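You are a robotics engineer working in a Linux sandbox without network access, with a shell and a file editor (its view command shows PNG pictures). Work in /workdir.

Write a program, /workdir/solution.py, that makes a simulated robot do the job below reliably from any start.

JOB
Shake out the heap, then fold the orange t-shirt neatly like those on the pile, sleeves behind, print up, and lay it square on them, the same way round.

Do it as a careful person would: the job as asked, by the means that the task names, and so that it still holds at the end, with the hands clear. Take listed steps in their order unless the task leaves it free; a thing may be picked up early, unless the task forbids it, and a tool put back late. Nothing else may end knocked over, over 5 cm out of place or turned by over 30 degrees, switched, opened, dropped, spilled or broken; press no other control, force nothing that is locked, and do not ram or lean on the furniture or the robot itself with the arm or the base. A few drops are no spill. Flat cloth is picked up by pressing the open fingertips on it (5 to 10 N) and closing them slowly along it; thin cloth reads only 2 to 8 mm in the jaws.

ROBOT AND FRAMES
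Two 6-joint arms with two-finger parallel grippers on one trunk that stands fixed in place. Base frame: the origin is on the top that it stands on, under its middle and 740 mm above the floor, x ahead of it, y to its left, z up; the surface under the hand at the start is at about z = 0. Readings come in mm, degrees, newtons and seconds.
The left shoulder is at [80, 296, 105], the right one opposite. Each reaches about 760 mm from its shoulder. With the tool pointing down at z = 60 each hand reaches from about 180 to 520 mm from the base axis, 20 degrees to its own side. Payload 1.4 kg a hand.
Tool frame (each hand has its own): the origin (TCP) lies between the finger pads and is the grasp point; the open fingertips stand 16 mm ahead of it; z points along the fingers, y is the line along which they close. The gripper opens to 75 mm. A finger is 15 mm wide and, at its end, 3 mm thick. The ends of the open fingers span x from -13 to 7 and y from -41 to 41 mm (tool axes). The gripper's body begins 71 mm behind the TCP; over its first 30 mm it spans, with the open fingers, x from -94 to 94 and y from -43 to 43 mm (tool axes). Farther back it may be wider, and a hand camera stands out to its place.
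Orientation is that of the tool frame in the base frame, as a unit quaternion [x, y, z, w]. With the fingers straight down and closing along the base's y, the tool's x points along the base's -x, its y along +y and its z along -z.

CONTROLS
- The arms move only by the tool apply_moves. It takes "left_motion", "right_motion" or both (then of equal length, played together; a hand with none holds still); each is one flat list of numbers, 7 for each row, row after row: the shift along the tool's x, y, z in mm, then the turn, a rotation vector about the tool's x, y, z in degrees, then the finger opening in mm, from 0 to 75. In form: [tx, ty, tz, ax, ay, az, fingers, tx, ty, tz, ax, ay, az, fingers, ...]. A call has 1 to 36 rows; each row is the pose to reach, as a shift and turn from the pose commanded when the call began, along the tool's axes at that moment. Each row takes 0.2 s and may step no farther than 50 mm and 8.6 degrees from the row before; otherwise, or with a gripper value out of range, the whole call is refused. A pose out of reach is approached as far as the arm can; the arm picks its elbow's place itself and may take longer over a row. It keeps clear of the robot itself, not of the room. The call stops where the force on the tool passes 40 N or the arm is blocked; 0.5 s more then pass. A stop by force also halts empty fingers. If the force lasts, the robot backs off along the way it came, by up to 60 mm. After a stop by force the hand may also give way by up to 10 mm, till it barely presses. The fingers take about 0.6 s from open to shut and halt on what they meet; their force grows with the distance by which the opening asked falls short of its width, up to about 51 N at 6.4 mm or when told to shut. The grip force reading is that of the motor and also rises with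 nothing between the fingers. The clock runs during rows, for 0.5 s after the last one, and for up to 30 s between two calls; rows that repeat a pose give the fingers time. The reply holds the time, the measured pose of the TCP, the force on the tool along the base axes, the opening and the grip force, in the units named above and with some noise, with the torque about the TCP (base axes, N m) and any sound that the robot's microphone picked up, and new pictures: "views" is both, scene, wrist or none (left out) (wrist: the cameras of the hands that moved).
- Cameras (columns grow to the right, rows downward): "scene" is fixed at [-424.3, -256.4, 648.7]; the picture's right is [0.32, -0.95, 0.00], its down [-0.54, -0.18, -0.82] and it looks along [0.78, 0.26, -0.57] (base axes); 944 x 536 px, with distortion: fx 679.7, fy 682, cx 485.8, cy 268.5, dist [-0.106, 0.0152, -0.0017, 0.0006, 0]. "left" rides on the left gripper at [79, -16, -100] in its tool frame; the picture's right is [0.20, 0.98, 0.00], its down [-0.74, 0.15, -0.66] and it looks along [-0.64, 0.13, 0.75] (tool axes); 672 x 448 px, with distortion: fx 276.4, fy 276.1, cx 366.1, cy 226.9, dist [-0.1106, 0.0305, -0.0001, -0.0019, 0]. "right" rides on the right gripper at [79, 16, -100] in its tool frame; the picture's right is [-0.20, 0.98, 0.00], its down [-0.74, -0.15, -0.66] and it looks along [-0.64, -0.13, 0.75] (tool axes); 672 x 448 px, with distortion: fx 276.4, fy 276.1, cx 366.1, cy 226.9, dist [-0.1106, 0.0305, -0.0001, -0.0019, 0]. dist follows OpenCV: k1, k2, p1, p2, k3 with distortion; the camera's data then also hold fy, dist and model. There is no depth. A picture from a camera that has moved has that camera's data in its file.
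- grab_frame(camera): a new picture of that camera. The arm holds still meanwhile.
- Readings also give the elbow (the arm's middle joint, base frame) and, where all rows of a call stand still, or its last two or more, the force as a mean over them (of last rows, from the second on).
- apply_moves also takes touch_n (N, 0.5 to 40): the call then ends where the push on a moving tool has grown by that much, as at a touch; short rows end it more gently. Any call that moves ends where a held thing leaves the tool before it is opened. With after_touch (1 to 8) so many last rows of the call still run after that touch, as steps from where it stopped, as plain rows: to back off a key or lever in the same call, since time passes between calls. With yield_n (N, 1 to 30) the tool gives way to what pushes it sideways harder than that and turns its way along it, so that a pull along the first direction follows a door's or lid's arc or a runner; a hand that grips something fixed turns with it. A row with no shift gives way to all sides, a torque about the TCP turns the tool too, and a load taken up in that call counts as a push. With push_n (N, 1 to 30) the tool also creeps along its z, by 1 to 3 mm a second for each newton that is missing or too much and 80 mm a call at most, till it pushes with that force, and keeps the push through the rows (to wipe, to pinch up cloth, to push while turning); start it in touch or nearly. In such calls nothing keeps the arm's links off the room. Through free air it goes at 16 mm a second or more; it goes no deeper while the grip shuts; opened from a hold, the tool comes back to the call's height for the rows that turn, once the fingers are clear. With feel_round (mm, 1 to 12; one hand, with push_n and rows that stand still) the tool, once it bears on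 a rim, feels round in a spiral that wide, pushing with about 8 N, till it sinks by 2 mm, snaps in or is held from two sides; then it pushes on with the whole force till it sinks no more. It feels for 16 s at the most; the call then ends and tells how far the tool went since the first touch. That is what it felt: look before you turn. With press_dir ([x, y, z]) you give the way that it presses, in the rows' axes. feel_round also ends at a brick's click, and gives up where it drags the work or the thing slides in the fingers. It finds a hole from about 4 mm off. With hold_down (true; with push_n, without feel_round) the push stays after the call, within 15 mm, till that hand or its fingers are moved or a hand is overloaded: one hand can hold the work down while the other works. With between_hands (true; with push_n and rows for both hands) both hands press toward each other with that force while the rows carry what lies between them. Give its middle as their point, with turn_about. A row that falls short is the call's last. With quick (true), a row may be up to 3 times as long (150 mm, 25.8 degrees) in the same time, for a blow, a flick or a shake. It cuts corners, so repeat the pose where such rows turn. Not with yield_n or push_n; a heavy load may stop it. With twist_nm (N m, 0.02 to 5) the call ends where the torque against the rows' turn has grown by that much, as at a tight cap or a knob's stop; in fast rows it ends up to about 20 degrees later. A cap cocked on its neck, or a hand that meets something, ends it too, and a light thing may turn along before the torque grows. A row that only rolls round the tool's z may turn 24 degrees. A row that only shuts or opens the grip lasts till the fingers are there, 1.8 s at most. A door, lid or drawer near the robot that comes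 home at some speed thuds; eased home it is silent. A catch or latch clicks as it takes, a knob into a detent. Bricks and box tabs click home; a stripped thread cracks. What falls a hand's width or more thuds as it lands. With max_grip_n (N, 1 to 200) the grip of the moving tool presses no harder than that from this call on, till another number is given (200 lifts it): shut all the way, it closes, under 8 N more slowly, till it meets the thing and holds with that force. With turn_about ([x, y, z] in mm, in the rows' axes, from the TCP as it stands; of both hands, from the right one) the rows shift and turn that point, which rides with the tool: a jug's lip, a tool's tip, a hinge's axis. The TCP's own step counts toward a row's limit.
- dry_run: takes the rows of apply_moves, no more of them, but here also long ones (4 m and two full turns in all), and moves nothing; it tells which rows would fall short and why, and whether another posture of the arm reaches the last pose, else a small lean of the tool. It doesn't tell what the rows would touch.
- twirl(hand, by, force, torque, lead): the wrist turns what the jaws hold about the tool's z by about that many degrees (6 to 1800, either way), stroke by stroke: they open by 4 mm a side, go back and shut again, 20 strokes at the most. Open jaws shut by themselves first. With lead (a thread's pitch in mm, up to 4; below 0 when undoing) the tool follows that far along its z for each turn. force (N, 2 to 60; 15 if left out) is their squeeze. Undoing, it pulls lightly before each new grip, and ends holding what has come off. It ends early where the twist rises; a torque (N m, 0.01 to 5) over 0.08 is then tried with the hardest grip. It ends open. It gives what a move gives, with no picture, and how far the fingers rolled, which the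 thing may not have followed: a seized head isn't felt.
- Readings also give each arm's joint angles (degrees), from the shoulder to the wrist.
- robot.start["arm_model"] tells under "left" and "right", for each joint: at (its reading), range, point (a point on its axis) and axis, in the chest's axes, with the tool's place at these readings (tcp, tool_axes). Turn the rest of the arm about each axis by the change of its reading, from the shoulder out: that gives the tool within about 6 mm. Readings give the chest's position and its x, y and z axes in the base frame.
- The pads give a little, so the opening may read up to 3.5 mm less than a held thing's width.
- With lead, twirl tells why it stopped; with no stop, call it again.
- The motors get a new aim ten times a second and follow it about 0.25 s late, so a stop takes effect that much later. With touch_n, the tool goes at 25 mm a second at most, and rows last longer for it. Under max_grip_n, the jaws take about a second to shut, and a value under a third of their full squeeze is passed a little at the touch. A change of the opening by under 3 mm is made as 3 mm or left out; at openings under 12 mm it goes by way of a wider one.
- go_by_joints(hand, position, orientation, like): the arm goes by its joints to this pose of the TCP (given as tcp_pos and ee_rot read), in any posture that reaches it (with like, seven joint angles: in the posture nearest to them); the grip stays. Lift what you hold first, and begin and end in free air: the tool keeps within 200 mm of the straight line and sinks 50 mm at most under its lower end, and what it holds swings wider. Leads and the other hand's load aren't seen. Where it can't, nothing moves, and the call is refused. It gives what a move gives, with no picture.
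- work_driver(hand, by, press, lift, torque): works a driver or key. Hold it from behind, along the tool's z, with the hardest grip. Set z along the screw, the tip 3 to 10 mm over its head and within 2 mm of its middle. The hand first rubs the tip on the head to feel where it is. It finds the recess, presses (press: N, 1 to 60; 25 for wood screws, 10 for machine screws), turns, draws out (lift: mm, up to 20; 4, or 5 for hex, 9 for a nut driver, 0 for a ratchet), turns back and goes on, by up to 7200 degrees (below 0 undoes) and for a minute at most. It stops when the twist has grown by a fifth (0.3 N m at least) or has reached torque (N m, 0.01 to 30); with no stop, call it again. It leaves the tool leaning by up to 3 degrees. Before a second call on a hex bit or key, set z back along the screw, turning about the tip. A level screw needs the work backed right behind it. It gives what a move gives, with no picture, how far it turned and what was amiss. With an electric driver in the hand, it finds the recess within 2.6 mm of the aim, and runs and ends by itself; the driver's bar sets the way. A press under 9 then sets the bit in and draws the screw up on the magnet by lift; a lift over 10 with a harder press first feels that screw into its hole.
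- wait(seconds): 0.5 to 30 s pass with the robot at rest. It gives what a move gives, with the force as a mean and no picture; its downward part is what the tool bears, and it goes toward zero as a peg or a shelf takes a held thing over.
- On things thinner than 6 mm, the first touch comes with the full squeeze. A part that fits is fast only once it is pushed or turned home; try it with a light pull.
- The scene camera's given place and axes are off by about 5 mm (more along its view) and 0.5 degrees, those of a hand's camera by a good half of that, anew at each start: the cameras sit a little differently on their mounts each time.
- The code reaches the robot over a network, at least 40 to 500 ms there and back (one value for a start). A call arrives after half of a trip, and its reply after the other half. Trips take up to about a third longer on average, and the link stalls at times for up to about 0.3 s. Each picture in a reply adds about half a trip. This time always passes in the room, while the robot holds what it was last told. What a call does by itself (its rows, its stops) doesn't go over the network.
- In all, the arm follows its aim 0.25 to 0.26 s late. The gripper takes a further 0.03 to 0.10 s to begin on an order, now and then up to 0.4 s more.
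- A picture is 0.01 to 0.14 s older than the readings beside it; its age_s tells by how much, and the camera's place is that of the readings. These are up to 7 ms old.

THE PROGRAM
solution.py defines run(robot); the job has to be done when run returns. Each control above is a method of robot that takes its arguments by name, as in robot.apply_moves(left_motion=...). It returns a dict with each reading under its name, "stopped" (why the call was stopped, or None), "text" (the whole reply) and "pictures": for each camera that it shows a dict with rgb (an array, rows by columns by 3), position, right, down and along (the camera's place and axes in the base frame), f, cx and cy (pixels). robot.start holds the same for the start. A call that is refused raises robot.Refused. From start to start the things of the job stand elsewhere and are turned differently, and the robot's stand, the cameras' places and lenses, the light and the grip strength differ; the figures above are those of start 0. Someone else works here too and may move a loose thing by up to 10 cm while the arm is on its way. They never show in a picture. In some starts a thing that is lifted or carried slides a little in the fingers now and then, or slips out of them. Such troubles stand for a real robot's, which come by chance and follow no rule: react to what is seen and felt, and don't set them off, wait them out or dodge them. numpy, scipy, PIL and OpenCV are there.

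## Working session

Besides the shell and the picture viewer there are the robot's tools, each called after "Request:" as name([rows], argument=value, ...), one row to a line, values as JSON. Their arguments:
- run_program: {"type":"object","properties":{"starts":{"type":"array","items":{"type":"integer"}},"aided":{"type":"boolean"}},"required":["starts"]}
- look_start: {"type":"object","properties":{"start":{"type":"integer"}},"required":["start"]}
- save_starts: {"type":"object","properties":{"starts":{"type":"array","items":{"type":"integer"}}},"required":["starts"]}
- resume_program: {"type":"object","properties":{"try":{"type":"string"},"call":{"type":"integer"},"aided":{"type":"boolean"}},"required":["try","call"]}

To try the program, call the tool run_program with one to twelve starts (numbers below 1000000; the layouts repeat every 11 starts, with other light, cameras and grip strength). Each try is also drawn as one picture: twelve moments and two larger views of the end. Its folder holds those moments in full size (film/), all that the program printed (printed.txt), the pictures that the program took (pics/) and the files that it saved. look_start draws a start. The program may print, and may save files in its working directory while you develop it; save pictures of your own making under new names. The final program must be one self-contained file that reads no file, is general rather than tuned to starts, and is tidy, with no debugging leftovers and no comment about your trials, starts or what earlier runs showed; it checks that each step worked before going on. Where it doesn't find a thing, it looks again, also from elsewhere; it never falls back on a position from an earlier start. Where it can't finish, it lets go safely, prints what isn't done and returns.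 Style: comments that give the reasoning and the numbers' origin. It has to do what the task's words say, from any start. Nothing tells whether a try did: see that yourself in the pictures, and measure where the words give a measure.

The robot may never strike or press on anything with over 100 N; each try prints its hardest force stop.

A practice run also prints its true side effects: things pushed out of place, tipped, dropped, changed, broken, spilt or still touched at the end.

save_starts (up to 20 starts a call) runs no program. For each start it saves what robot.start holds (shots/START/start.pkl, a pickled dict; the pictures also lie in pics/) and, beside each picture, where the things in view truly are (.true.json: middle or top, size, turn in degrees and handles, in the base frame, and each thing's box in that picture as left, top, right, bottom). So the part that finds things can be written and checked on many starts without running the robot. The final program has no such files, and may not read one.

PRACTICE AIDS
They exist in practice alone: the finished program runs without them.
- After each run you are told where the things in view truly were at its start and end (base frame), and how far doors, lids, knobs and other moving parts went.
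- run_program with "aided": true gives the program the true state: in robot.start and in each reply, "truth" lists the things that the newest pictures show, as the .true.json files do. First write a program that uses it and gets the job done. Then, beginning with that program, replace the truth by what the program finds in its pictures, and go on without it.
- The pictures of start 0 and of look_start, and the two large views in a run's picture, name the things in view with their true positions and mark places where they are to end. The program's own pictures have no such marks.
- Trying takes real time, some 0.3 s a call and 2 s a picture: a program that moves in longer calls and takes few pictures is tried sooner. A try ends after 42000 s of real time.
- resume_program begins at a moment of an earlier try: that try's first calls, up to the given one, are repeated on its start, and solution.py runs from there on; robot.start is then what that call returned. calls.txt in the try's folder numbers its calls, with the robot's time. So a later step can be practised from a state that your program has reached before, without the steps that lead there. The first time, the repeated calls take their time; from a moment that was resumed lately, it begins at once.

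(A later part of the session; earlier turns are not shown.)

```bash
cd /workdir; ls; ls runs | tail -30; wc -l src/*.py; nproc
```

```text
__pycache__
dev
pics
runs
shots
solution.py
src
src_v1
src_v2
src_v3
src_v4
start0
tmp
031_start42
031_start43
031_start44
032_start40
033_start40
034_start40
035_start60
035_start61
035_start62
035_start63
035_start64
035_start65
035_start66
035_start67
035_start68
035_start69
035_start70
035_start71
036_start72
036_start73
036_start74
036_start75
036_start76
036_start77
036_start78
036_start79
036_start80
036_start81
036_start82
036_start89
   337 src/a_motion.py
   212 src/b_vision.py
   183 src/c_look.py
   415 src/d_hands.py
   272 src/e_spread.py
   170 src/f_pile.py
   203 src/g_fold.py
   136 src/h_job.py
  1928 total
2
```

```bash
cd /workdir; cat src/a_motion.py src/b_vision.py
```

```text
"""Shakes out the orange t-shirt, folds it like those on the pile, and lays it on them.

The hands first calibrate themselves on the table's grain. The shirt is then hung by one corner after
another till it lies flat, print up. Hung by a line along it and laid down turned over, it has one side
folded in; the other side follows, and then the top half. The pile is slid to where both hands can lay
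the packet on it, and back. Each step is checked in pictures from above, and done again if it failed.

Lengths are in millimetres and angles in degrees, in the base frame unless said otherwise.
"""

import itertools

import cv2
import numpy as np
from scipy import ndimage
from scipy.spatial.transform import Rotation

HANDS = ("left", "right")
OTHER = {"left": "right", "right": "left"}
SIDE = {"left": 1.0, "right": -1.0}          # sign of the arm's y
JOINTS = [0, 1, 3, 4, 5, 6]                  # the third of the seven readings is a dummy
TIP = np.array([-3.0, 0.0, 16.0])            # middle of the fingertips' ends, tool frame
OPEN = 75.0
ROW_MM, ROW_DEG = 48.0, 8.3                  # just inside a row's limits of 50 mm and 8.6 degrees


class Trouble(Exception):
    """A step did not work; the message says what was seen or felt."""


class Missed(Trouble):
    """A pinch took no cloth, and everything lies as it did."""


# ---------------------------------------------------------------- geometry

def unit(v):
    v = np.asarray(v, float)
    return v / (np.linalg.norm(v, axis=-1, keepdims=True) + 1e-12)


def heading(v):
    return float(np.degrees(np.arctan2(v[1], v[0])))


def direction(degrees):
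    return np.array([np.cos(np.radians(degrees)), np.sin(np.radians(degrees))])


def wrap(degrees):
    return (degrees + 180.0) % 360.0 - 180.0


def turn(rotvec_degrees):
    return Rotation.from_rotvec(np.radians(rotvec_degrees)).as_matrix()


def turn_between(a, b):
    """Rotation vector (degrees, in a's axes) that takes orientation a to b."""
    return np.degrees(Rotation.from_matrix(a.T @ b).as_rotvec())


def tool(yaw, lean=0.0):
    """Fingers down, closing square to the heading `yaw` and leaning to point that way."""
    return turn([0, 0, yaw]) @ turn([0, 180.0 - lean, 0])


def tilted(out, tilt):
    """Fingers down and closing along `out`, with the gripper's body leaning that way."""
    return turn(tilt * np.cross([0, 0, 1], xyz(out, 0))) @ tool(heading(out) - 90)


def xyz(xy, z):
    return np.array([xy[0], xy[1], z], float)


# ---------------------------------------------------------------- one arm

class Room:
    """The bounds of the free space over the table, and the robot's fixed parts as balls."""

    def __init__(self):
        self.far, self.left, self.right = 435.0, 440.0, -420.0      # cautious, until measured
        mast = [[0, 0, 30, 55], [0, 0, 90, 40], [-25, 0, 170, 30], [-50, 0, 250, 30]]
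        # Shoulders and foot plates, with the 30 mm that the robot itself keeps from them.
        bases = [[60, side * y, z, r] for side in (1, -1) for y, z, r in ((300, 97, 78), (228, 0, 72), (372, 0, 72))]
        self.fixed = np.array(mast + bases, float)
        self.caution = 0.0              # more clearance, for a move that is tried again


class Arm:
    """Kinematics of one arm, both as the motors read it and as it truly stands."""

    # Balls that cover the hand, tool frame: x, y, z, radius (from the gripper's stated spans).
    HAND = np.array([[-45, 0, -160, 38], [-45, 0, -115, 40], [-70, 32, -72, 24], [-70, -32, -72, 24],
                     [-15, 25, -62, 26], [-15, -25, -62, 26], [30, 0, -110, 16], [85, 0, -105, 16],
                     [-3, 22, -14, 20], [-3, -22, -14, 20]], float)

    def __init__(self, name, start, room):
        model, chest = start["arm_model"][name], np.array(start["chest position"])
        self.name, self.room = name, room
        self.zero = np.array(model["at"])[JOINTS]
        self.limits = np.array(model["range"])[JOINTS] + [2.0, -2.0]
        # Rows can't be followed where the arm is straight (elbow at 12 degrees) or the wrist's axes line up (0 and 180).
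        self.limits[2, 0], self.limits[4] = 25.0, (22.0, 158.0)
        axes = unit(np.array(model["axis"])[JOINTS])
        self.cross = np.cross(np.eye(3), axes[:, None])
        self.axes, self.points = axes, np.array(model["point"])[JOINTS] + chest
        self.base = self.points[0, :2]
        self.tcp = np.array(model["tcp"]) + chest
        self.axes0 = Rotation.from_matrix(np.array(model["tool_axes"]).T).as_matrix()
        _, shoulder, elbow, wrist, motor, _ = self.points
        ahead = axes[4] * np.sign((motor - wrist) @ axes[4])
        hump = 55 * unit(np.cross(wrist - elbow, axes[2]))     # the forearm starts off the elbow's axis
        balls = [(1, shoulder + f * (elbow - shoulder), 40) for f in (0.25, 0.5, 0.75, 1.0)]
        balls += [(2, elbow + f * (wrist - elbow) + (1 - f) * hump, 40) for f in (0, 0.25, 0.5, 0.75, 1)]
        balls += [(3, motor + 25 * ahead, 42)]
        balls += [(5, self.tcp + self.axes0 @ b[:3], b[3]) for b in self.HAND]
        self.link, self.centres, self.radii = (np.array(v) for v in zip(*balls))
        # What the calibration finds: joint offsets, a shift, and how the camera sits on its mount.
        self.offset, self.shift = np.zeros(6), np.zeros(3)
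        self.mount_turn, self.mount_shift = np.zeros(3), np.zeros(3)
        lens = start["pictures"][name]
        place, axes_now = np.array(start[name + "_tcp_pos"]), Rotation.from_quat(start[name + "_ee_rot"]).as_matrix()
        self.lens_at = axes_now.T @ (lens["position"] - place)
        self.lens_axes = axes_now.T @ np.stack([lens["right"], lens["down"], lens["along"]], 1)
        self.q, self.grip = self.zero.copy(), OPEN         # as commanded
        self.commanded = (place, axes_now)

    def links(self, q):
        """Each link's turn and shift away from the start posture, for rows of joint readings."""
        angle = np.radians(np.atleast_2d(q) - self.zero)[..., None, None]
        own = np.eye(3) + np.sin(angle) * self.cross + (1 - np.cos(angle)) * (self.cross @ self.cross)
        slip = self.points - (own @ self.points[..., None])[..., 0]
        turns, shifts = [own[:, 0]], [slip[:, 0]]
        for i in range(1, 6):
            shifts.append(shifts[-1] + (turns[-1] @ slip[:, i, :, None])[..., 0])
            turns.append(turns[-1] @ own[:, i])
        return np.stack(turns, 1), np.stack(shifts, 1)

    def read_pose(self, q, shift=0.0):
        """TCP, tool axes and the balls' centres, where the robot believes them to be."""
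        turns, shifts = self.links(q)
        shifts = shifts + shift
        balls = (turns[:, self.link] @ self.centres[..., None])[..., 0] + shifts[:, self.link]
        return turns[:, 5] @ self.tcp + shifts[:, 5], turns[:, 5] @ self.axes0, balls

    def true_pose(self, q):
        return self.read_pose(q + self.offset, self.shift)

    def tip(self, q=None):
        tcp, axes, _ = self.true_pose(self.q if q is None else q)
        return tcp[0] + axes[0] @ TIP

    def orientation(self, q=None):
        return self.true_pose(self.q if q is None else q)[1][0]

    def lens(self, tcp, axes):
        return tcp + axes @ (self.lens_at + self.mount_shift), axes @ turn(self.mount_turn) @ self.lens_axes

    def balls(self, q=None):
        return np.c_[self.true_pose(self.q if q is None else q)[2][0], self.radii]

    def crowding(self, q, balls, read, others):
        """By how many mm (or degrees) each clearance is missed.

        The room meets the true `balls`; the robot guards itself by those it has `read`, and `others`."""
        room, r, n = self.room, self.radii, len(balls)
        hand, hand_r = read[:, -len(self.HAND):], self.HAND[:, 3]
        # The elbow swings out behind the table, where the walls have door frames and ledges: more room there.
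        aside = r + np.where(self.link < 3, 45, 15) + 0.6 * np.maximum(-80 - balls[..., 0], 0)
        gaps = [room.far - 12 - r - balls[..., 0], room.left - aside - balls[..., 1],
                balls[..., 1] - aside - room.right, (balls[..., 2] - r - 4)[:, :-2],
                6 * (q - self.limits[:, 0]) - room.caution, 6 * (self.limits[:, 1] - q) - room.caution]
        # Where the wrist's centre comes over the arm's base, the first joint would have to whirl round.
        ahead = ((hand[:, 0, :2] - self.base) * direction(-SIDE[self.name] * q[:, 0]).T).sum(1, keepdims=True)
        gaps.append(2 * (ahead - 30) - room.caution)
        # The margins are those at which dry_run stops objecting, plus a few millimetres.
        for mine, mine_r, theirs, their_r, margin in (
                (read[:, 4:], r[4:], others, r, 31),
                (hand, hand_r, room.fixed[None, :, :3], room.fixed[:, 3], 14),
                (hand, hand_r, read[:, :4], r[:4], 22)):
            apart = np.linalg.norm(mine[:, :, None] - theirs[:, None], axis=-1)
            gaps.append((apart - mine_r[:, None] - their_r - margin - room.caution).min(2).reshape(n, -1))
        return np.maximum(-np.hstack(gaps), 0)


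def reach(tip, axes, firm=(0.6, 0.2, 0.4), exact=3.0):
    """Task: the fingertips at `tip`. The orientation gives way, most easily about the closing line."""
    def task(tcp, now):
        return np.hstack([exact * (tcp + now @ TIP - tip), turn_between(axes, now) * firm])
    return task


# ---------------------------------------------------------------- both arms

class Mover:
    """Plans paths in joint space and plays them as rows."""

    def __init__(self, robot):
        self.robot, self.reply, self.room = robot, robot.start, Room()
        self.arms = {h: Arm(h, robot.start, self.room) for h in HANDS}
        self.adrift = set(HANDS)        # the hands whose commanded pose is in doubt
        self.unplayed = ()              # the steps that were left when a move last stopped short
        self.anchor()

    def joints(self, h):
        return np.array(self.reply[h + "_joint angles"])[JOINTS]

    def take_reading(self, h):
        self.arms[h].q = self.joints(h)
        self.arms[h].commanded = (np.array(self.reply[h + "_tcp_pos"]), Rotation.from_quat(self.reply[h + "_ee_rot"]).as_matrix())

    def anchor(self):
        """Rows count from the commanded pose, which can't be read: where it is in doubt, command the present one."""
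        for h in sorted(self.adrift):
            self.take_reading(h)
            try:
                self.reply = self.robot.go_by_joints(hand=h, position=list(self.reply[h + "_tcp_pos"]),
                                                     orientation=list(self.reply[h + "_ee_rot"]),
                                                     like=list(self.reply[h + "_joint angles"]))
                self.adrift.remove(h)
            except self.robot.Refused:
                pass            # the measured pose is then the best guess, good to some millimetres

    def solve(self, tasks, near, steps=40):
        """Postures near `near` that best meet each hand's task(tcp, axes) = 0 and keep their clearances.

        A hand without a task stays as it is. Returns the postures and the cost that remains."""
        hands, n = list(tasks), 6 * len(tasks)
        probe = np.vstack([np.zeros(n), 0.02 * np.eye(n)])
        still = {h: self.arms[h].read_pose(near[h])[2] for h in HANDS if h not in tasks}
        q, best, damping = np.concatenate([near[h] for h in hands]), None, 0.02
        for _ in range(steps):
            tried = dict(zip(hands, np.split(q + probe, len(hands), 1)))
            poses = {h: self.arms[h].true_pose(tried[h]) for h in hands}
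            read = {**still, **{h: self.arms[h].read_pose(tried[h])[2] for h in hands}}
            miss = np.hstack([tasks[h](*poses[h][:2]) for h in hands]
                             + [3 * self.arms[h].crowding(tried[h], poses[h][2], read[h], read[OTHER[h]]) for h in hands])
            cost = miss[0] @ miss[0]
            if best is None or cost < best[1]:
                settled = best is not None and best[1] - cost < 1e-3 * cost + 0.01
                best, damping = (q, cost, miss), damping / 3
                if settled:
                    break
            else:
                damping = 6 * damping + 0.05
            slope = (best[2][1:] - best[2][0]) / 0.02
            step = np.linalg.solve(slope @ slope.T + damping * np.eye(n), -slope @ best[2][0])
            q = best[0] + step * min(1.0, 25.0 / (np.abs(step).max() + 1e-9))
        return {**near, **dict(zip(hands, np.split(best[0], len(hands))))}, best[1]

    def postures(self, aims, near):
        """Postures for {hand: (tip, axes)}."""
        return self.solve({h: reach(*aim) for h, aim in aims.items()}, near)[0]

    def stretch_of(self, h, a, b):
        """The share of one row's limit that the step between two postures takes."""
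        tcp, axes, _ = self.arms[h].read_pose(np.array([a, b]))
        return max(np.linalg.norm(tcp[1] - tcp[0]) / ROW_MM, np.linalg.norm(turn_between(*axes)) / ROW_DEG)

    def leg(self, a, b, hands, straight, pace, rows):
        """Postures, one a row, from a to b; the fingertips go straight, or as the joints take them."""
        def blend(f):
            return {h: a[h] + f * (b[h] - a[h]) for h in HANDS}

        quarters = [blend(f) for f in np.linspace(0, 1, 5)]
        length = max(sum(self.stretch_of(h, u[h], v[h]) for u, v in zip(quarters, quarters[1:])) for h in hands)
        n = max(rows, int(np.ceil(1.05 * length / pace)))
        path = [a]
        for k in range(1, n):
            f, guide, tasks = k / n, blend(k / n), {}
            for h in hands:
                arm = self.arms[h]
                tip = (1 - f) * arm.tip(a[h]) + f * arm.tip(b[h]) if straight else arm.tip(guide[h])
                tasks[h] = reach(tip, arm.orientation(guide[h]), (0.5, 0.5, 0.5), 3.0 if straight else 0.3)
            path.append(self.solve(tasks, {h: path[-1][h] + (b[h] - a[h]) / n for h in HANDS}, 8)[0])
        return path[1:] + [b]

    def move(self, *steps, pace=1.0, **options):
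        """Plays steps in one go. A step holds for each moving hand (tip, axes) or a joint posture.

        It may also hold "grip" (one opening, or one a hand), "rows" (at least so many) and "pace"
        (share of the greatest speed). Returns None, or why the robot stopped short."""
        hands = [h for h in HANDS if any(h in s or h in np.atleast_1d(s.get("hold", ())) for s in steps)]
        q = {h: self.arms[h].q for h in HANDS}
        grip = {h: self.arms[h].grip for h in HANDS}
        limit = 3.0 if options.get("quick") else 1.0
        rows, owners = [], []
        for index, step in enumerate(steps):
            aims = {h: step[h] for h in hands if isinstance(step.get(h), tuple)}
            given = {h: np.asarray(step[h], float) for h in hands if h in step and h not in aims}
            if self.room.caution:
                aims.update({h: (self.arms[h].tip(given[h]), self.arms[h].orientation(given[h])) for h in given})
            goal = self.postures(aims, {**q, **given}) if aims else {**q, **given}
            path = self.leg(q, goal, hands, step.get("straight", not given), limit * step.get("pace", pace),
                            step.get("rows", 1))
            want = step.get("grip", {})
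            want = {**grip, **(want if isinstance(want, dict) else dict.fromkeys(hands, want))}
            for k, there in enumerate(path, 1):
                parts = next(n for n in itertools.count(1) if all(
                    self.stretch_of(h, *pair) < limit for h in hands
                    for pair in itertools.pairwise(np.linspace(q[h], there[h], n + 1))))
                for part in range(1, parts + 1):
                    f = (k - 1 + part / parts) / len(path)
                    rows.append({h: (q[h] + part / parts * (there[h] - q[h]), grip[h] + f * (want[h] - grip[h]))
                                 for h in hands})
                q = there
            grip, owners = want, owners + [index] * (len(rows) - len(owners))
        for first in range(0, len(rows), 36):
            why = self.play(rows[first:first + 36], options)
            if why:
                apart = [sum(np.linalg.norm(row[h][0] - self.arms[h].q) for h in hands) for row in rows[first:first + 36]]
                self.unplayed = steps[owners[first + np.argmin(apart)]:]
                return why
        return None

    def play(self, rows, options):
        motions, poses = {}, {}
        for h in rows[0]:
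            place, axes = self.arms[h].commanded
            poses[h] = self.arms[h].read_pose(np.array([row[h][0] for row in rows]))
            table = np.c_[(poses[h][0] - place) @ axes, turn_between(axes, poses[h][1]), [row[h][1] for row in rows]]
            motions[h + "_motion"] = table.ravel().tolist()
        self.reply = self.robot.apply_moves(**motions, **options)
        why = self.reply["stopped"] or ("out of reach" if "out of reach" in self.reply["text"] else None)
        for h in rows[0]:
            arm = self.arms[h]
            arm.q, arm.grip = rows[-1][h]
            arm.commanded = (poses[h][0][-1], poses[h][1][-1])
            if why:
                # The command was cut off near where the hand stands; the next anchor makes that exact.
                self.take_reading(h)
                self.adrift.add(h)
                if arm.grip > 0 or self.reply[h + "_opening"] > 15:
                    arm.grip = float(np.clip(self.reply[h + "_opening"], 0, OPEN))
        return why


# ---------------------------------------------------------------- pictures

class Picture:
    """A picture with its lens and the camera's best known place."""

    def __init__(self, data, hand=None, q=None):
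        self.rgb, self.hand, self.q = data["rgb"], hand, q
        self.matrix = np.array([[data["f"], 0, data["cx"]], [0, data.get("fy", data["f"]), data["cy"]], [0, 0, 1.0]])
        self.dist = np.array(data.get("dist", np.zeros(5)), float)
        self.place = np.array(data["position"], float)
        self.axes = np.stack([data["right"], data["down"], data["along"]], 1).astype(float)
        self.free, self.wood = None, None

    def project(self, points):
        d = (np.asarray(points, float) - self.place) @ self.axes
        x, y = (d[..., i] / np.maximum(d[..., 2], 1.0) for i in (0, 1))
        k1, k2, p1, p2, k3 = self.dist
        r2 = x * x + y * y
        k = 1 + r2 * (k1 + r2 * (k2 + r2 * k3))
        uv = np.stack([x * k + 2 * p1 * x * y + p2 * (r2 + 2 * x * x), y * k + p1 * (r2 + 2 * y * y) + 2 * p2 * x * y], -1)
        uv = uv * self.matrix.diagonal()[:2] + self.matrix[:2, 2]
        return np.where(((d[..., 2] > 1) & (r2 < 3.5))[..., None], uv, -1000.0).astype(np.float32)

    def sample(self, image, points, outside=0):
        uv = self.project(points)
        return cv2.remap(image, uv[..., 0], uv[..., 1], cv2.INTER_LINEAR, borderValue=(outside,) * 4)

    def logs(self):
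        return np.log(cv2.GaussianBlur(self.rgb.astype(np.float32), (0, 0), 0.7) + 4)


class Grid:
    """A map of part of the table: rows run against x and columns against y."""

    def __init__(self, x, y, cell):
        self.cell, self.corner = cell, np.array([x[1], y[1]], float)
        self.xy = np.stack(np.meshgrid(np.arange(x[1], x[0], -cell), np.arange(y[1], y[0], -cell), indexing="ij"), -1)

    def at(self, z):
        return np.dstack([self.xy, np.full(self.xy.shape[:2], float(z))])

    def to_xy(self, row_col):
        return self.corner - self.cell * np.asarray(row_col, float)

    def to_cell(self, xy):
        return (self.corner - np.asarray(xy, float)) / self.cell

    def read(self, image, xy):
        cells = self.to_cell(xy)
        return ndimage.map_coordinates(np.asarray(image, np.float32), [cells[..., 0], cells[..., 1]], order=1, mode="nearest")


def blur(image, sigma, weight=None):
    if weight is None:
        return cv2.GaussianBlur(np.asarray(image, np.float32), (0, 0), sigma)
    return blur(image * weight, sigma) / (blur(weight, sigma) + 1e-4)


def disc(radius):
    return cv2.getStructuringElement(cv2.MORPH_ELLIPSE, (2 * int(radius) + 1,) * 2)


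def morph(mask, operation, radius):
    return cv2.morphologyEx(mask.astype(np.uint8), operation, disc(radius)) > 0


def chroma(logs):
    """log(R/G) and log(G/B): shade drops out, and a colour cast only shifts them."""
    return logs[..., :2] - logs[..., 1:]


# The open gripper as the left hand's camera sees it, in focal lengths from the picture's centre.
# The right camera sees its mirror image.
OWN_GRIPPER = np.array([[-0.28, -0.21], [-0.88, 0.27], [-0.70, 0.58], [-0.52, 0.85], [0.52, 0.85], [0.77, 0.54],
                        [0.50, 0.11], [0.28, -0.11], [0.22, 0.41], [0.05, 0.41], [0.0, 0.48], [-0.42, 0.47]])


def unhidden(picture, balls):
    """Which pixels are not covered by the camera's own gripper or by the given balls."""
    free = np.ones(picture.rgb.shape[:2], np.uint8)
    if picture.hand:
        outline = OWN_GRIPPER * [SIDE[picture.hand], 1] * picture.matrix[0, 0] + picture.matrix[:2, 2]
        cv2.fillPoly(free, [outline.astype(np.int32)], 0)
        free = cv2.erode(free, disc(8))
    for ball in balls:
        sight = unit(ball[:3] - picture.place)
        across = unit(np.cross(sight, [0.3, 0.2, 1.0]))
        ring = np.array([direction(a) for a in range(0, 360, 30)]) @ [across, np.cross(sight, across)]
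        uv = picture.project(ball[:3] + 1.1 * ball[3] * ring)
        if (uv[:, 0] > -999).sum() > 2:
            cv2.fillConvexPoly(free, cv2.convexHull(uv[uv[:, 0] > -999].astype(np.int32)), 0)
    free[:2], free[-2:], free[:, :2], free[:, -2:] = 0, 0, 0, 0
    return cv2.erode(free, disc(4))


def wood_colour(pictures):
    """The chroma of the bare table in one camera's pictures: the commonest one where the table should be."""
    points = Grid((100, 420), (-420, 420), 5.0).at(0)
    usable = [(p.sample(p.free, points) > 0) & (p.sample(p.rgb[..., 0], points) < 250) for p in pictures]
    colours = np.vstack([p.sample(chroma(p.logs()), points)[use] for p, use in zip(pictures, usable)])
    counts, a, b = np.histogram2d(*colours.T, bins=75, range=[[-0.4, 1.1]] * 2)
    i, j = np.unravel_index(blur(counts, 1.2).argmax(), counts.shape)
    return np.array([a[i], b[j]], np.float32) + 0.01


def bare_wood(picture, grid):
    """Log brightness of the table from above, and where bare wood is seen."""
    points = grid.at(0)
    logs = picture.sample(picture.logs(), points)
    off = np.abs(blur(chroma(logs), 1.5) - picture.wood)
    bare = (picture.sample(picture.free, points) > 0) & (off[..., 0] < 0.08) & (off[..., 1] < 0.11)
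    return logs.mean(-1), bare & (logs[..., 0] < np.log(252))


# ---------------------------------------------------------------- calibration

def grain(picture, grid):
    """The wood's grain and marks from above, evened out in contrast so that shadows drop out."""
    shade, bare = bare_wood(picture, grid)
    steep = picture.place[2] / np.linalg.norm(grid.at(0) - picture.place, axis=-1) > 0.42
    bare = morph(morph(bare & steep, cv2.MORPH_CLOSE, 1), cv2.MORPH_ERODE, 2).astype(np.float32)
    detail = blur(shade, 1.0, bare) - blur(shade, 3.5, bare)
    return bare * detail / np.sqrt(blur(detail ** 2, 8, bare) + 1e-5), cv2.blur(bare, (49, 49))


def match_grain(first, second, grid, search, tolerance):
    """Pairs of table points that show the same patch of grain in two pictures."""
    (a, a_share), (b, b_share), half = first, second, 24
    b = cv2.copyMakeBorder(b, *[search] * 4, cv2.BORDER_CONSTANT)
    pairs = []
    for i in range(half, a.shape[0] - half, half):
        for j in range(half, a.shape[1] - half, half):
            if a_share[i, j] < 0.7 or b_share[i, j] < 0.6:
                continue
            fit = cv2.matchTemplate(b[i - half:i + half + 1 + 2 * search, j - half:j + half + 1 + 2 * search],
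                                    a[i - half:i + half + 1, j - half:j + half + 1], cv2.TM_CCORR_NORMED)
            _, top, _, (x, y) = cv2.minMaxLoc(fit)
            if top > 0.4 and 0 < x < 2 * search and 0 < y < 2 * search:
                dy, dx = ((q - p) / (2 * (2 * top - p - q) + 1e-9)
                          for p, q in ((fit[y - 1, x], fit[y + 1, x]), (fit[y, x - 1], fit[y, x + 1])))
                pairs.append(grid.to_xy([[i, j], [i + y + dy - search, j + x + dx - search]]))
    if len(pairs) < 6:
        return np.zeros((0, 2, 2))
    pairs = np.array(pairs)
    _, agree = cv2.estimateAffine2D(pairs[:, 0].copy(), pairs[:, 1].copy(), ransacReprojThreshold=tolerance)
    return pairs[agree.ravel() > 0] if agree is not None and agree.sum() >= 6 else pairs[:0]


def camera_slopes(arm, q):
    """How a hand camera's turn (degrees) and place (mm) follow the arm's 15 unknown errors."""
    turns, shifts = arm.links(np.array([q, arm.zero]))
    axes = (turns @ arm.axes[..., None])[..., 0]
    points = (turns @ arm.points[..., None])[..., 0] + shifts
    tcp, tool_axes, _ = arm.read_pose(np.array([q, arm.zero]))
    # The errors are taken about the start posture, where the TCP is right to a few millimetres.
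    home = np.radians(np.cross(axes[1], tcp[1] - points[1])).T
    swing = np.radians(np.cross(axes[0], arm.lens(tcp[0], tool_axes[0])[0] - points[0])).T
    none = np.zeros((3, 3))
    return np.block([[axes[0].T, none, tool_axes[0], none], [swing - home, np.eye(3), none, tool_axes[0]]]), home


def calibrate(pictures, arms):
    """Finds the arms' and cameras' errors that make all pictures agree about the table's grain.

    The hands stand 2 to 6 degrees from their readings, which is centimetres on the table. Nearly
    all of it acts as fixed offsets of the wrist's joints. Returns the number of matched patches."""
    n, grid = len(pictures), Grid((-50, 450), (-640, 640), 1.5)
    spread = np.r_[0.4, 0.4, 0.5, 2.0, 2.0, 2.5, [2.5] * 3, [0.3] * 3, [2.2] * 3]
    slopes, own = np.zeros((n, 6, 2, 15)), np.tile([0.5] * 3 + [6.0] * 3, (n, 1))      # scene camera, as stated
    for i, p in enumerate(pictures):
        if p.hand:
            slopes[i, :, HANDS.index(p.hand)] = camera_slopes(arms[p.hand], p.q)[0]
            own[i] = [0.25] * 3 + [1.0] * 3            # play in the joints, different in each picture
    slopes, prior = slopes.reshape(6 * n, 30), np.tile(spread, 2) ** 2
    stiffness = np.linalg.inv(slopes * prior @ slopes.T + np.diag(own.ravel() ** 2))
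    places, axes = np.array([p.place for p in pictures]), np.array([p.axes for p in pictures])
    errors, count = np.zeros((n, 6)), 0

    def on_table(errors, which, rays):
        origin, ray = (places + errors[:, 3:])[which], ((turn(errors[:, :3]) @ axes)[which] @ rays[..., None])[..., 0]
        return origin[:, :2] - ray[:, :2] * (origin[:, 2] / ray[:, 2])[:, None]

    for search, scale in ((30, 6.0), (8, 1.5)):          # coarse, then fine: cells to search, mm to tolerate
        grains = [grain(p, grid) for p in pictures]
        found = [(i, j, match_grain(grains[i], grains[j], grid, search, 2 * scale)) for i in range(n) for j in range(i)]
        which = np.concatenate([np.tile([i, j], (len(m), 1)) for i, j, m in found])
        spots, count = np.concatenate([m for _, _, m in found]), len(which)
        if count == 0:
            break
        sight = np.dstack([spots, np.zeros((count, 2))]) - np.array([p.place for p in pictures])[which]
        rays = (sight[:, :, None] @ np.array([p.axes for p in pictures])[which])[:, :, 0]
        for _ in range(8):
            hits = [on_table(errors, which[:, s], rays[:, s]) for s in (0, 1)]
            miss, slope = hits[0] - hits[1], np.zeros((count, 2, n, 6))
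            for k, nudge in enumerate(0.01 * np.eye(6)):
                for s, sign in ((0, 100), (1, -100)):
                    moved = on_table(errors + nudge, which[:, s], rays[:, s]) - hits[s]
                    slope[np.arange(count), :, which[:, s], k] = sign * moved
            # Neighbouring patches overlap and err together, so each counts as if good to 3 mm only.
            weight = np.repeat(1 / (1 + (miss ** 2).sum(1) / scale ** 2) / 9, 2)
            slope = slope.reshape(2 * count, 6 * n)
            errors -= np.linalg.solve(slope.T * weight @ slope + stiffness,
                                      slope.T @ (weight * miss.ravel()) + stiffness @ errors.ravel()).reshape(n, 6)
        for p, place, frame, error in zip(pictures, places, axes, errors):
            p.place, p.axes = place + error[3:], turn(error[:3]) @ frame
    for h, found in zip(HANDS, (prior * (slopes.T @ stiffness @ errors.ravel())).reshape(2, 15)):
        arm = arms[h]
        arm.shift = found[6:9] - camera_slopes(arm, arm.zero)[1] @ found[:6]
        arm.offset, arm.mount_turn, arm.mount_shift = found[:6], found[9:12], found[12:]
    return count
```

```bash
cd /workdir; cat src/c_look.py; cat src/f_pile.py
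```

```text
# ---------------------------------------------------------------- the shirt from above

TABLE = Grid((-40, 470), (-480, 480), 2.0)

# The shirt's top edge from shoulder to shoulder, measured on it lying flat: mm along and across.
YOKE = np.array([[np.interp(abs(b), [0, 30, 50, 58, 115], [-15, -11, 0, -8, -38]), b] for b in range(-105, 106, 7)])


def biggest(mask):
    labels, count = ndimage.label(mask)
    return labels == 1 + np.bincount(labels.ravel())[1:].argmax() if count else mask


def left_of(u):
    """The direction a quarter turn to the left."""
    return np.asarray(u)[..., ::-1] * [-1.0, 1.0]


def redness(picture, points):
    """About 0 on wood and 1 on the orange cloth; NaN where the picture can't tell."""
    logs = picture.sample(picture.logs(), points)
    tint = blur(chroma(logs), 0.7) - picture.wood
    # The cloth exceeds the wood by 0.35 in log(R/G) and 0.22 in log(G/B); clipped red leaves the second.
    score = np.where(logs[..., 0] < np.log(246), tint[..., 0] / 0.35, np.maximum(tint[..., 0] / 0.35, tint[..., 1] / 0.22))
    grey = (tint.sum(-1) < -0.22) & ~morph(tint.sum(-1) < -0.6, cv2.MORPH_DILATE, 3)        # the robot, or a wall
    grey = morph(morph(grey, cv2.MORPH_OPEN, 2), cv2.MORPH_DILATE, 1)
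    return np.where((picture.sample(picture.free, points) > 0) & ~grey, score, np.nan)


def blueness(picture, points):
    """Over 0.5 on the pile's top, which exceeds the wood by 0.75 in log(B/R); the robot and the walls reach 0.5."""
    logs = picture.sample(picture.logs(), points)
    excess = (picture.wood - blur(chroma(logs), 0.7)).sum(-1) + 0.15 * (logs[..., 2] > np.log(250))
    return np.where(picture.sample(picture.free, points) > 0, excess - 0.08, np.nan)


class Sight:
    """A shirt's outline, put together from several pictures, as if it all lay at the height z."""

    def __init__(self, pictures, room, z=3.0, grid=TABLE, colour=redness):
        self.grid, self.pictures, self.z = grid, pictures, z
        x, y = grid.xy[..., 0], grid.xy[..., 1]
        # Raised cloth hides table behind it, so a spot is cloth only if no camera sees wood there.
        scores = np.array([colour(p, grid.at(z)) for p in pictures])
        score = np.fmin.reduce(scores)
        nearest = ndimage.distance_transform_edt(np.isnan(score), return_distances=False, return_indices=True)
        on_table = (x < room.far + 5) & (y < room.left + 15) & (y > room.right - 15)
        cloth = morph((score[tuple(nearest)] > 0.5) & on_table, cv2.MORPH_OPEN, 1)
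        self.mask = ndimage.binary_fill_holes(biggest(morph(cloth, cv2.MORPH_CLOSE, 2)))
        self.area = self.mask.sum() * grid.cell ** 2
        if self.area < 4000:
            raise Trouble("the %s is not to be seen on the table" % ("orange shirt" if colour is redness else "pile"))
        self.centre = grid.xy[self.mask].mean(0)
        contour = max(cv2.findContours(self.mask.astype(np.uint8), cv2.RETR_EXTERNAL, cv2.CHAIN_APPROX_NONE)[0], key=len)
        self.outline = grid.to_xy(contour[:, 0, ::-1])
        # Seen only from more than 45 degrees aside, a raised edge seems as far out of its place as it is high.
        steep = [np.linalg.norm(self.outline - p.place[:2], axis=1) < p.place[2] - z for p in pictures]
        self.unseen = self.outline[~(np.isfinite(scores[:, contour[:, 0, 1], contour[:, 0, 0]]) & steep).any(0)]
        self.depth = grid.cell * (ndimage.distance_transform_edt(self.mask) - ndimage.distance_transform_edt(~self.mask))

    def inward(self, point, radius=35.0):
        """The way into the cloth from a point on its outline."""
        near = self.mask & (np.linalg.norm(self.grid.xy - point, axis=-1) < radius)
        return unit(self.grid.xy[near].mean(0) - point) if near.any() else unit(self.centre - point)

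    def farthest(self, way):
        return self.outline[(self.outline @ way).argmax()]

    def fill(self, points):
        """The share of cloth within 30 mm: a half on a straight edge, a quarter at a square corner."""
        patch = disc(30 / self.grid.cell).astype(np.float32)
        return self.grid.read(cv2.filter2D(self.mask.astype(np.float32), -1, patch / patch.sum()), np.asarray(points))

    def corner(self, merit):
        """The point of the outline with the best merit (mm); a square corner gets 25 mm more than an edge."""
        return self.outline[(merit - 100 * self.fill(self.outline)).argmax()]

    def ends(self):
        """The two points of the outline that lie farthest apart, the one to the left first."""
        some = self.outline[::2]
        i, j = np.unravel_index(np.linalg.norm(some[:, None] - some, axis=-1).argmax(), (len(some),) * 2)
        return (some[i], some[j]) if some[i][1] > some[j][1] else (some[j], some[i])

    def border(self, start, way):
        """Where the cloth ends for good, going from this point in this direction."""
        ray = start + np.arange(0, 400.0)[:, None] * way
        on = np.flatnonzero(self.grid.read(self.depth, ray) > 0)
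        if not len(on):
            raise Trouble("the cloth is not where it should be")
        return ray[on[-1]]

    def misfit(self, points):
        """The mean distance of rows of points from the outline; no point counts for more than 12 mm."""
        return np.minimum(np.abs(self.grid.read(self.depth, points)), 12).mean(-1)

    def yoke(self, toward, shape=YOKE):
        """The middle between the collar's tips, the way that the collar points, and the misfit."""
        best = np.array([*self.farthest(toward), heading(toward)])
        for reach_mm, reach_deg in ((84, 20), (8, 4)):
            poses = best + np.array(list(itertools.product(*[np.linspace(-r, r, n) for r, n in (
                (reach_mm, 29), (reach_mm, 29), (reach_deg, 9))])))
            along = direction(poses[:, 2]).T[:, None]
            misfit = self.misfit(poses[:, None, :2] + shape[:, :1] * along + shape[:, 1:] * left_of(along))
            best = poses[misfit.argmin()]
        return best[:2], direction(best[2]), misfit.min()

    def hem(self):
        """The best straight end with two square corners: its middle, outward way, width and misfit."""
        best = (None, None, 0.0, 12.0)
        for u in direction(np.arange(0, 360, 2)).T:
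            a, b = self.outline @ u, self.outline @ left_of(u)
            edge = np.median(a[a > a.max() - 16])
            flanks = b[(a < edge - 25) & (a > edge - 70)]
            if len(flanks) and 190 < np.ptp(flanks) < 305:
                low, high = np.median(flanks[flanks < flanks.min() + 16]), np.median(flanks[flanks > flanks.max() - 16])
                shape = [(edge, t) for t in np.linspace(low + 20, high - 20, 14)]
                shape += [(edge - t, side) for t in (22, 36, 50, 64) for side in (low, high)]
                misfit = self.misfit(np.array(shape) @ [u, left_of(u)])
                if misfit < best[3]:
                    best = (edge * u + (low + high) / 2 * left_of(u), u, high - low, misfit)
        return best

    def emblem(self):
        """The middle and the area of the print, which is about three times as bright in blue as the cloth."""
        points, pale = self.grid.at(self.z), []
        for p in self.pictures:
            blue, seen = p.sample(p.logs()[..., 2], points), self.mask & (p.sample(p.free, points) > 0)
            if seen.sum() > 500:
                pale.append(np.where(seen, blue - np.median(blue[seen]) > 0.62, np.nan))
        seen = np.isfinite(pale)
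        share = np.nansum(pale, 0) / np.maximum(seen.sum(0), 1)
        blob = ndimage.binary_fill_holes(biggest(morph((share > 0.4) & (self.depth > 6), cv2.MORPH_OPEN, 2)))
        return (self.grid.xy[blob].mean(0) if blob.any() else None), blob.sum() * self.grid.cell ** 2


class Box:
    """The smallest rectangle round a folded shirt; `up` is that side's way which is nearest to the given one."""

    def __init__(self, sight, up=None):
        xy = sight.grid.xy[sight.mask]

        def bounds(u):
            return np.percentile(xy @ np.array([u, left_of(u)]).T, [1, 99], axis=0)

        ways = direction((0 if up is None else heading(up)) + np.arange(-45, 45, 1.0)).T
        self.up = min(ways, key=lambda u: np.prod(np.ptp(bounds(u), axis=0)))
        if up is None:
            # The shoulders slope, so the outline stays farthest from the corners at the collar's end.
            ways = direction(heading(self.up) + np.arange(0, 360, 90)).T
            self.up = min(ways, key=lambda u: sum(sight.grid.read(sight.depth, np.array(
                [[bounds(u)[1, 0], b] for b in bounds(u)[:, 1]]) @ [u, left_of(u)])))
        low, high = bounds(self.up)
        self.centre, self.size = (low + high) / 2 @ [self.up, left_of(self.up)], (high - low) / 0.98 + 3
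        self.fill = sight.area / np.prod(self.size)

    def corners(self):
        return self.centre + np.array([[-1, -1], [-1, 1], [1, 1], [1, -1]]) * self.size / 2 @ [self.up, left_of(self.up)]


def table_ends(pictures, grid, axis):
    """The coordinates along this axis at which most pictures show a straight edge, or none shows wood.

    Colour alone won't do, since wooden furniture may stand next to the table."""
    points, steps, foreign, seen = grid.at(0), 0, 0, 10
    for p in pictures:
        logs = p.sample(p.logs(), points)
        pile = morph(morph(blueness(p, points) > 0.6, cv2.MORPH_OPEN, 5), cv2.MORPH_DILATE, 8)
        clear = (p.sample(p.free, points) > 0) & ~pile
        clear = np.roll(clear, 2, axis) & np.roll(clear, -2, axis)
        step = np.abs(np.roll(logs, 2, axis) - np.roll(logs, -2, axis)).max(-1) > 0.12
        steps, seen = steps + (clear & step).sum(1 - axis), seen + clear.sum(1 - axis)
        foreign = foreign + (clear & ~bare_wood(p, grid)[1] & (logs[..., 0] < np.log(250))).sum(1 - axis)
    return grid.xy[..., axis].mean(1 - axis)[(steps > 0.66 * seen) | (foreign > 0.85 * seen) | (seen < 25)]


def measure_room(pictures, room):
    """Sets the room's bounds at the table's first edges beyond the arms; an edge is felt 4 mm before its middle."""
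    x = table_ends(pictures, Grid((300, 600), (-400, 400), 3.0), 0)
    room.far = x[x > 340].min(initial=600) + 4
    y = table_ends(pictures, Grid((130, room.far - 12), (-900, 900), 3.0), 1)
    room.left, room.right = y[y > 380].min(initial=900) + 4, y[y < -380].max(initial=-900) - 4


# ---------------------------------------------------------------- the pile

PILE_TOP = 41.0             # two folded shirts, from the parallax of their top
LOAD_OUTLINE = 58.0         # the height of the orange shirt's outline when it lies on them

# The pushes to choose from: the course from the pile's heading, the length, and the turn on the way.
# Two fingertips 80 mm apart can steer the pile round a radius of 130 mm; 230 mm leaves a reserve.
PUSHES = np.array([(side, length, share * min(np.degrees(length / 230), 34))
                   for side in range(0, 360, 90) for length in range(25, 400, 15) for share in np.linspace(-1, 1, 7)])

# Points round the robot's foot plates, its shoulders' columns and its mast.
FEET = np.array([[x, side * y] for side in (1, -1) for x, y in (
    (20, 400), (60, 400), (100, 400), (100, 350), (116, 300), (100, 250), (100, 200), (60, 200), (20, 200),
    (40, 40), (55, 0))], float)


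def along_arcs(pose, push, share=1.0):
    """Where these shares of these pushes take a pose (x, y, heading)."""
    side, length, bend = push[..., 0], share * push[..., 1], share * push[..., 2]
    chord, course = length * np.sinc(bend / 360.0), np.radians(pose[..., 2] + side + bend / 2)
    return np.stack([pose[..., 0] + chord * np.cos(course), pose[..., 1] + chord * np.sin(course), pose[..., 2] + bend], -1)


class Pusher(Spreader):
    """Finds the pile, and slides it over the table with the open fingertips against its lowest shirt."""

    pile = None         # its pose when it was last seen
    half = None         # half its length and width
    load = None         # once the orange shirt hides the pile: its pose less the pile's

    def floor(self, spot):
        if self.half is None:
            return 0.0
        up = direction(self.pile[2])
        outside = (np.abs([up, left_of(up)] @ (spot - self.pile[:2])) - self.half).max()
        return 0.0 if outside > 45 else PILE_TOP if outside < -25 else None

    def find_pile(self, guess):
        """Looks for the pile near the guessed pose, and then elsewhere."""
        up = direction(guess[2]) if len(guess) > 2 else None
        # A folded shirt is rounded, and its outline from above lies about two thirds up.
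        colour, z = (blueness, PILE_TOP - 9) if self.load is None else (redness, LOAD_OUTLINE)
        for sight in self.search(guess[:2], z, colour):
            box = Box(sight, up)
            show_box(self, sight, box, 'pile', z)  #D
            if box.fill > 0.8 and 140 < box.size.min() and box.size.max() < 240:
                pose = np.r_[box.centre, wrap(heading(box.up))]
                if self.load is None:
                    # The collar's low tips hardly count in the outline, which puts its middle 7 mm back.
                    self.pile, self.half = pose + xyz(7 * box.up, 0), box.size / 2 + [6, 3]
                else:
                    self.pile = pose - self.load
                return
        raise Trouble("the pile is not to be seen")

    def cramped(self, poses, sides, keep_off):
        """By how much the pile, or the hand behind it, lacks room or reach along each row of poses."""
        room, xy = self.room, poses[..., :2]
        up, course = (np.moveaxis(direction(poses[..., 2] + turned), 0, -1) for turned in (0, sides[:, None]))
        tips = xy - (self.half[sides.astype(int) // 90 % 2, None, None] + 7) * course
        # Upright, the hand's body stands 100 mm back from its fingertips, and 56 mm to each side.
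        body, body_size = tips - 100 * course, 56 * np.abs(left_of(course))
        size = self.half[0] * np.abs(up) + self.half[1] * np.abs(left_of(up))
        high, low = np.maximum(xy + size, body + body_size), np.minimum(xy - size, body - body_size)
        misses = [high[..., 0] + 12 - room.far, high[..., 1] + 15 - room.left, room.right + 15 - low[..., 1], -45 - tips[..., 0]]
        for point in np.vstack([FEET, keep_off]):
            misses.append(np.minimum(self.half[0] - np.abs(((point - xy) * up).sum(-1)),
                                     self.half[1] - np.abs(((point - xy) * left_of(up)).sum(-1))) + 6)
        radii = np.array([np.linalg.norm(tips - self.arms[h].base, axis=-1) for h in HANDS])
        return np.maximum(np.max(misses, 0).max(1), np.maximum(165 - radii, radii - 550).max(2).min(0))

    def push_postures(self, pose, push):
        """The worst cost, the hand and the postures for one push, from 22 mm short of the pile on."""
        poses = np.vstack([along_arcs(pose, np.array([push[0], -22, 0])),
                           along_arcs(pose, push, np.linspace(0, 1, 2 + int(push[1] / 60)))])
        courses, found = poses[:, 2] + push[0], []
        tips = poses[:, :2] - (self.half[int(push[0]) // 90 % 2] + 7) * direction(courses).T
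        # The fingers lean toward the pile, so that only their tips touch it, and more so under the orange shirt,
        # which may overhang. Their backs slope by 20 degrees.
        more = 0 if self.load is None else 9
        for h, (face, lean) in itertools.product(HANDS, ((180, -15 - more), (0, 35 + more))):
            outward = heading(tips[0] - self.arms[h].base)
            roll = wrap(courses[0] + face - outward)
            if abs(roll) > 135 or np.linalg.norm(tips - self.arms[h].base, axis=1).max() > 560:
                continue
            q = {OTHER[h]: PARKED, h: low_posture(h, outward, roll)}
            path, worst = [], 0.0
            for tip, course in zip(tips, courses):
                axes, upright = tool(course + face, lean), tool(course + face, lean - 15 * np.sign(lean))

                def task(tcp, now):
                    # The tips lie level and square to the course; the lean may go, but by 15 degrees at most.
                    across = now[:, :, 1] @ np.array([xyz(direction(course), 0), [0, 0, 1]]).T
                    return np.hstack([reach(xyz(tip, 10), axes, (0, 0.15, 0))(tcp, now), 200 * across,
                                      np.maximum(turn_between(upright, now)[:, 1:2] * np.sign(lean), 0)])

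                q, cost = self.solve({h: task}, q)
                path, worst = path + [q], max(worst, cost)
            found.append((worst, h, path))
        return min(found, key=lambda f: f[0], default=(np.inf, None, None))

    def plan_push(self, goal, slack, keep_off):
        """The first push of the best route of up to three, or None if none is worth it; `slack` weighs x, y and heading."""
        def miss(poses):
            return (((poses - goal) / slack) ** 2).sum(-1)

        effort = 1.6 + PUSHES[:, 1] / 500 + (PUSHES[:, 2] / 35) ** 2
        poses, spent, routes, found = self.pile[None], np.zeros(1), np.zeros((1, 0), int), []
        for depth in range(3):
            ends, costs = along_arcs(poses[:, None], PUSHES), spent[:, None] + effort
            # All first and second pushes are followed up, but only the promising last ones.
            order = np.argsort(costs + miss(ends) * (depth == 2), axis=None)[:40000 if depth == 2 else None]
            before, push = np.unravel_index(order, costs.shape)
            # The pile may start in a tight place; then it only must not get tighter.
            tight = [self.cramped(along_arcs(poses[before, None], PUSHES[push, None], shares), PUSHES[push, 0], keep_off)
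                     for shares in (np.linspace(0, 1, 7), np.zeros(1))]
            free = tight[0] <= np.clip(tight[1], 0, 8 * (depth == 0)) + 1
            poses, spent, routes = ends[before, push][free], costs[before, push][free], np.c_[routes[before], push][free]
            found += [((spent + miss(poses))[i], routes[i]) for i in np.argsort(spent + miss(poses))[:3000]]
            distinct = np.unique(np.round(poses / [14, 14, 5]), axis=0, return_index=True)[1]
            poses, spent, routes = poses[distinct], spent[distinct], routes[distinct]
        strains, least, best = {}, miss(self.pile), None

        def strain(pose, push):
            """What an awkward posture adds to the effort: as much as a further push where a clearance is 6 mm short."""
            key = tuple(np.round(np.r_[pose, push] / [25, 25, 8, 1, 40, 10]))            # near pushes fare alike
            if key not in strains and len(strains) < 150:
                cost = self.push_postures(pose, push)[0]
                strains[key] = (cost / 220) ** 2 if cost < 900 else np.inf
            return strains.get(key, np.inf)

        for cost, route in sorted(found, key=lambda f: f[0]):
            for pose, push in zip(itertools.accumulate(PUSHES[route], along_arcs, initial=self.pile), PUSHES[route]):
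                cost += strain(pose, push) if cost < least else 0
            if cost < least:
                least, best = cost, PUSHES[route[0]]
                log('  push plan', *PUSHES[route], '%.1f' % cost, len(strains))  #D
        return best

    def push(self, push):
        _, h, path = self.push_postures(self.pile, push)
        arm, course = self.arms[h], direction(self.pile[2] + push[0])

        def beside(q, way, back, z):
            return {h: (xyz(arm.tip(q)[:2] - back * way, z), arm.orientation(q)), "pace": 0.6}

        self.travel(self.postures({h: beside(path[0][h], course, 12, 130)[h]}, path[0]), OPEN)
        # The tips feel for the table and then keep 4 mm over it: the lowest shirt is 20 mm thick, with rounded sides.
        if not self.move(beside(path[0][h], course, 6, 14), {**beside(path[0][h], course, 6, -4), "rows": 2}):
            level = arm.tip(self.joints(h))[2]
            log('level', level)  #D
            self.move(*[{**beside(q[h], course, 0, level + 4), "pace": 0.35} for q in path])
        shots(self, 'push')  #D
        self.anchor()
        self.go(*[beside(arm.q, direction(heading(course) + push[2]), 24, z) for z in (max(arm.tip()[2], 16), 130)])

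    def slide(self, goal, slack, keep_off=np.zeros((0, 2))):
        """Slides the pile to the goal, and looks after each push where it has got to. Returns the mm and degrees left."""
        for _ in range(9):
            goal = np.array([*goal[:2], self.pile[2] + wrap(goal[2] - self.pile[2])])
            push = self.plan_push(goal, slack, keep_off) if np.linalg.norm((self.pile - goal) / slack) > 1.5 else None
            if push is None:
                break
            log('  expect', along_arcs(self.pile, push))  #D
            self.push(push)
            self.find_pile(along_arcs(self.pile, push))
        log('SLID', self.pile, 'goal', goal)  #D
        return np.linalg.norm((self.pile - goal)[:2]), abs(wrap(self.pile[2] - goal[2]))
```

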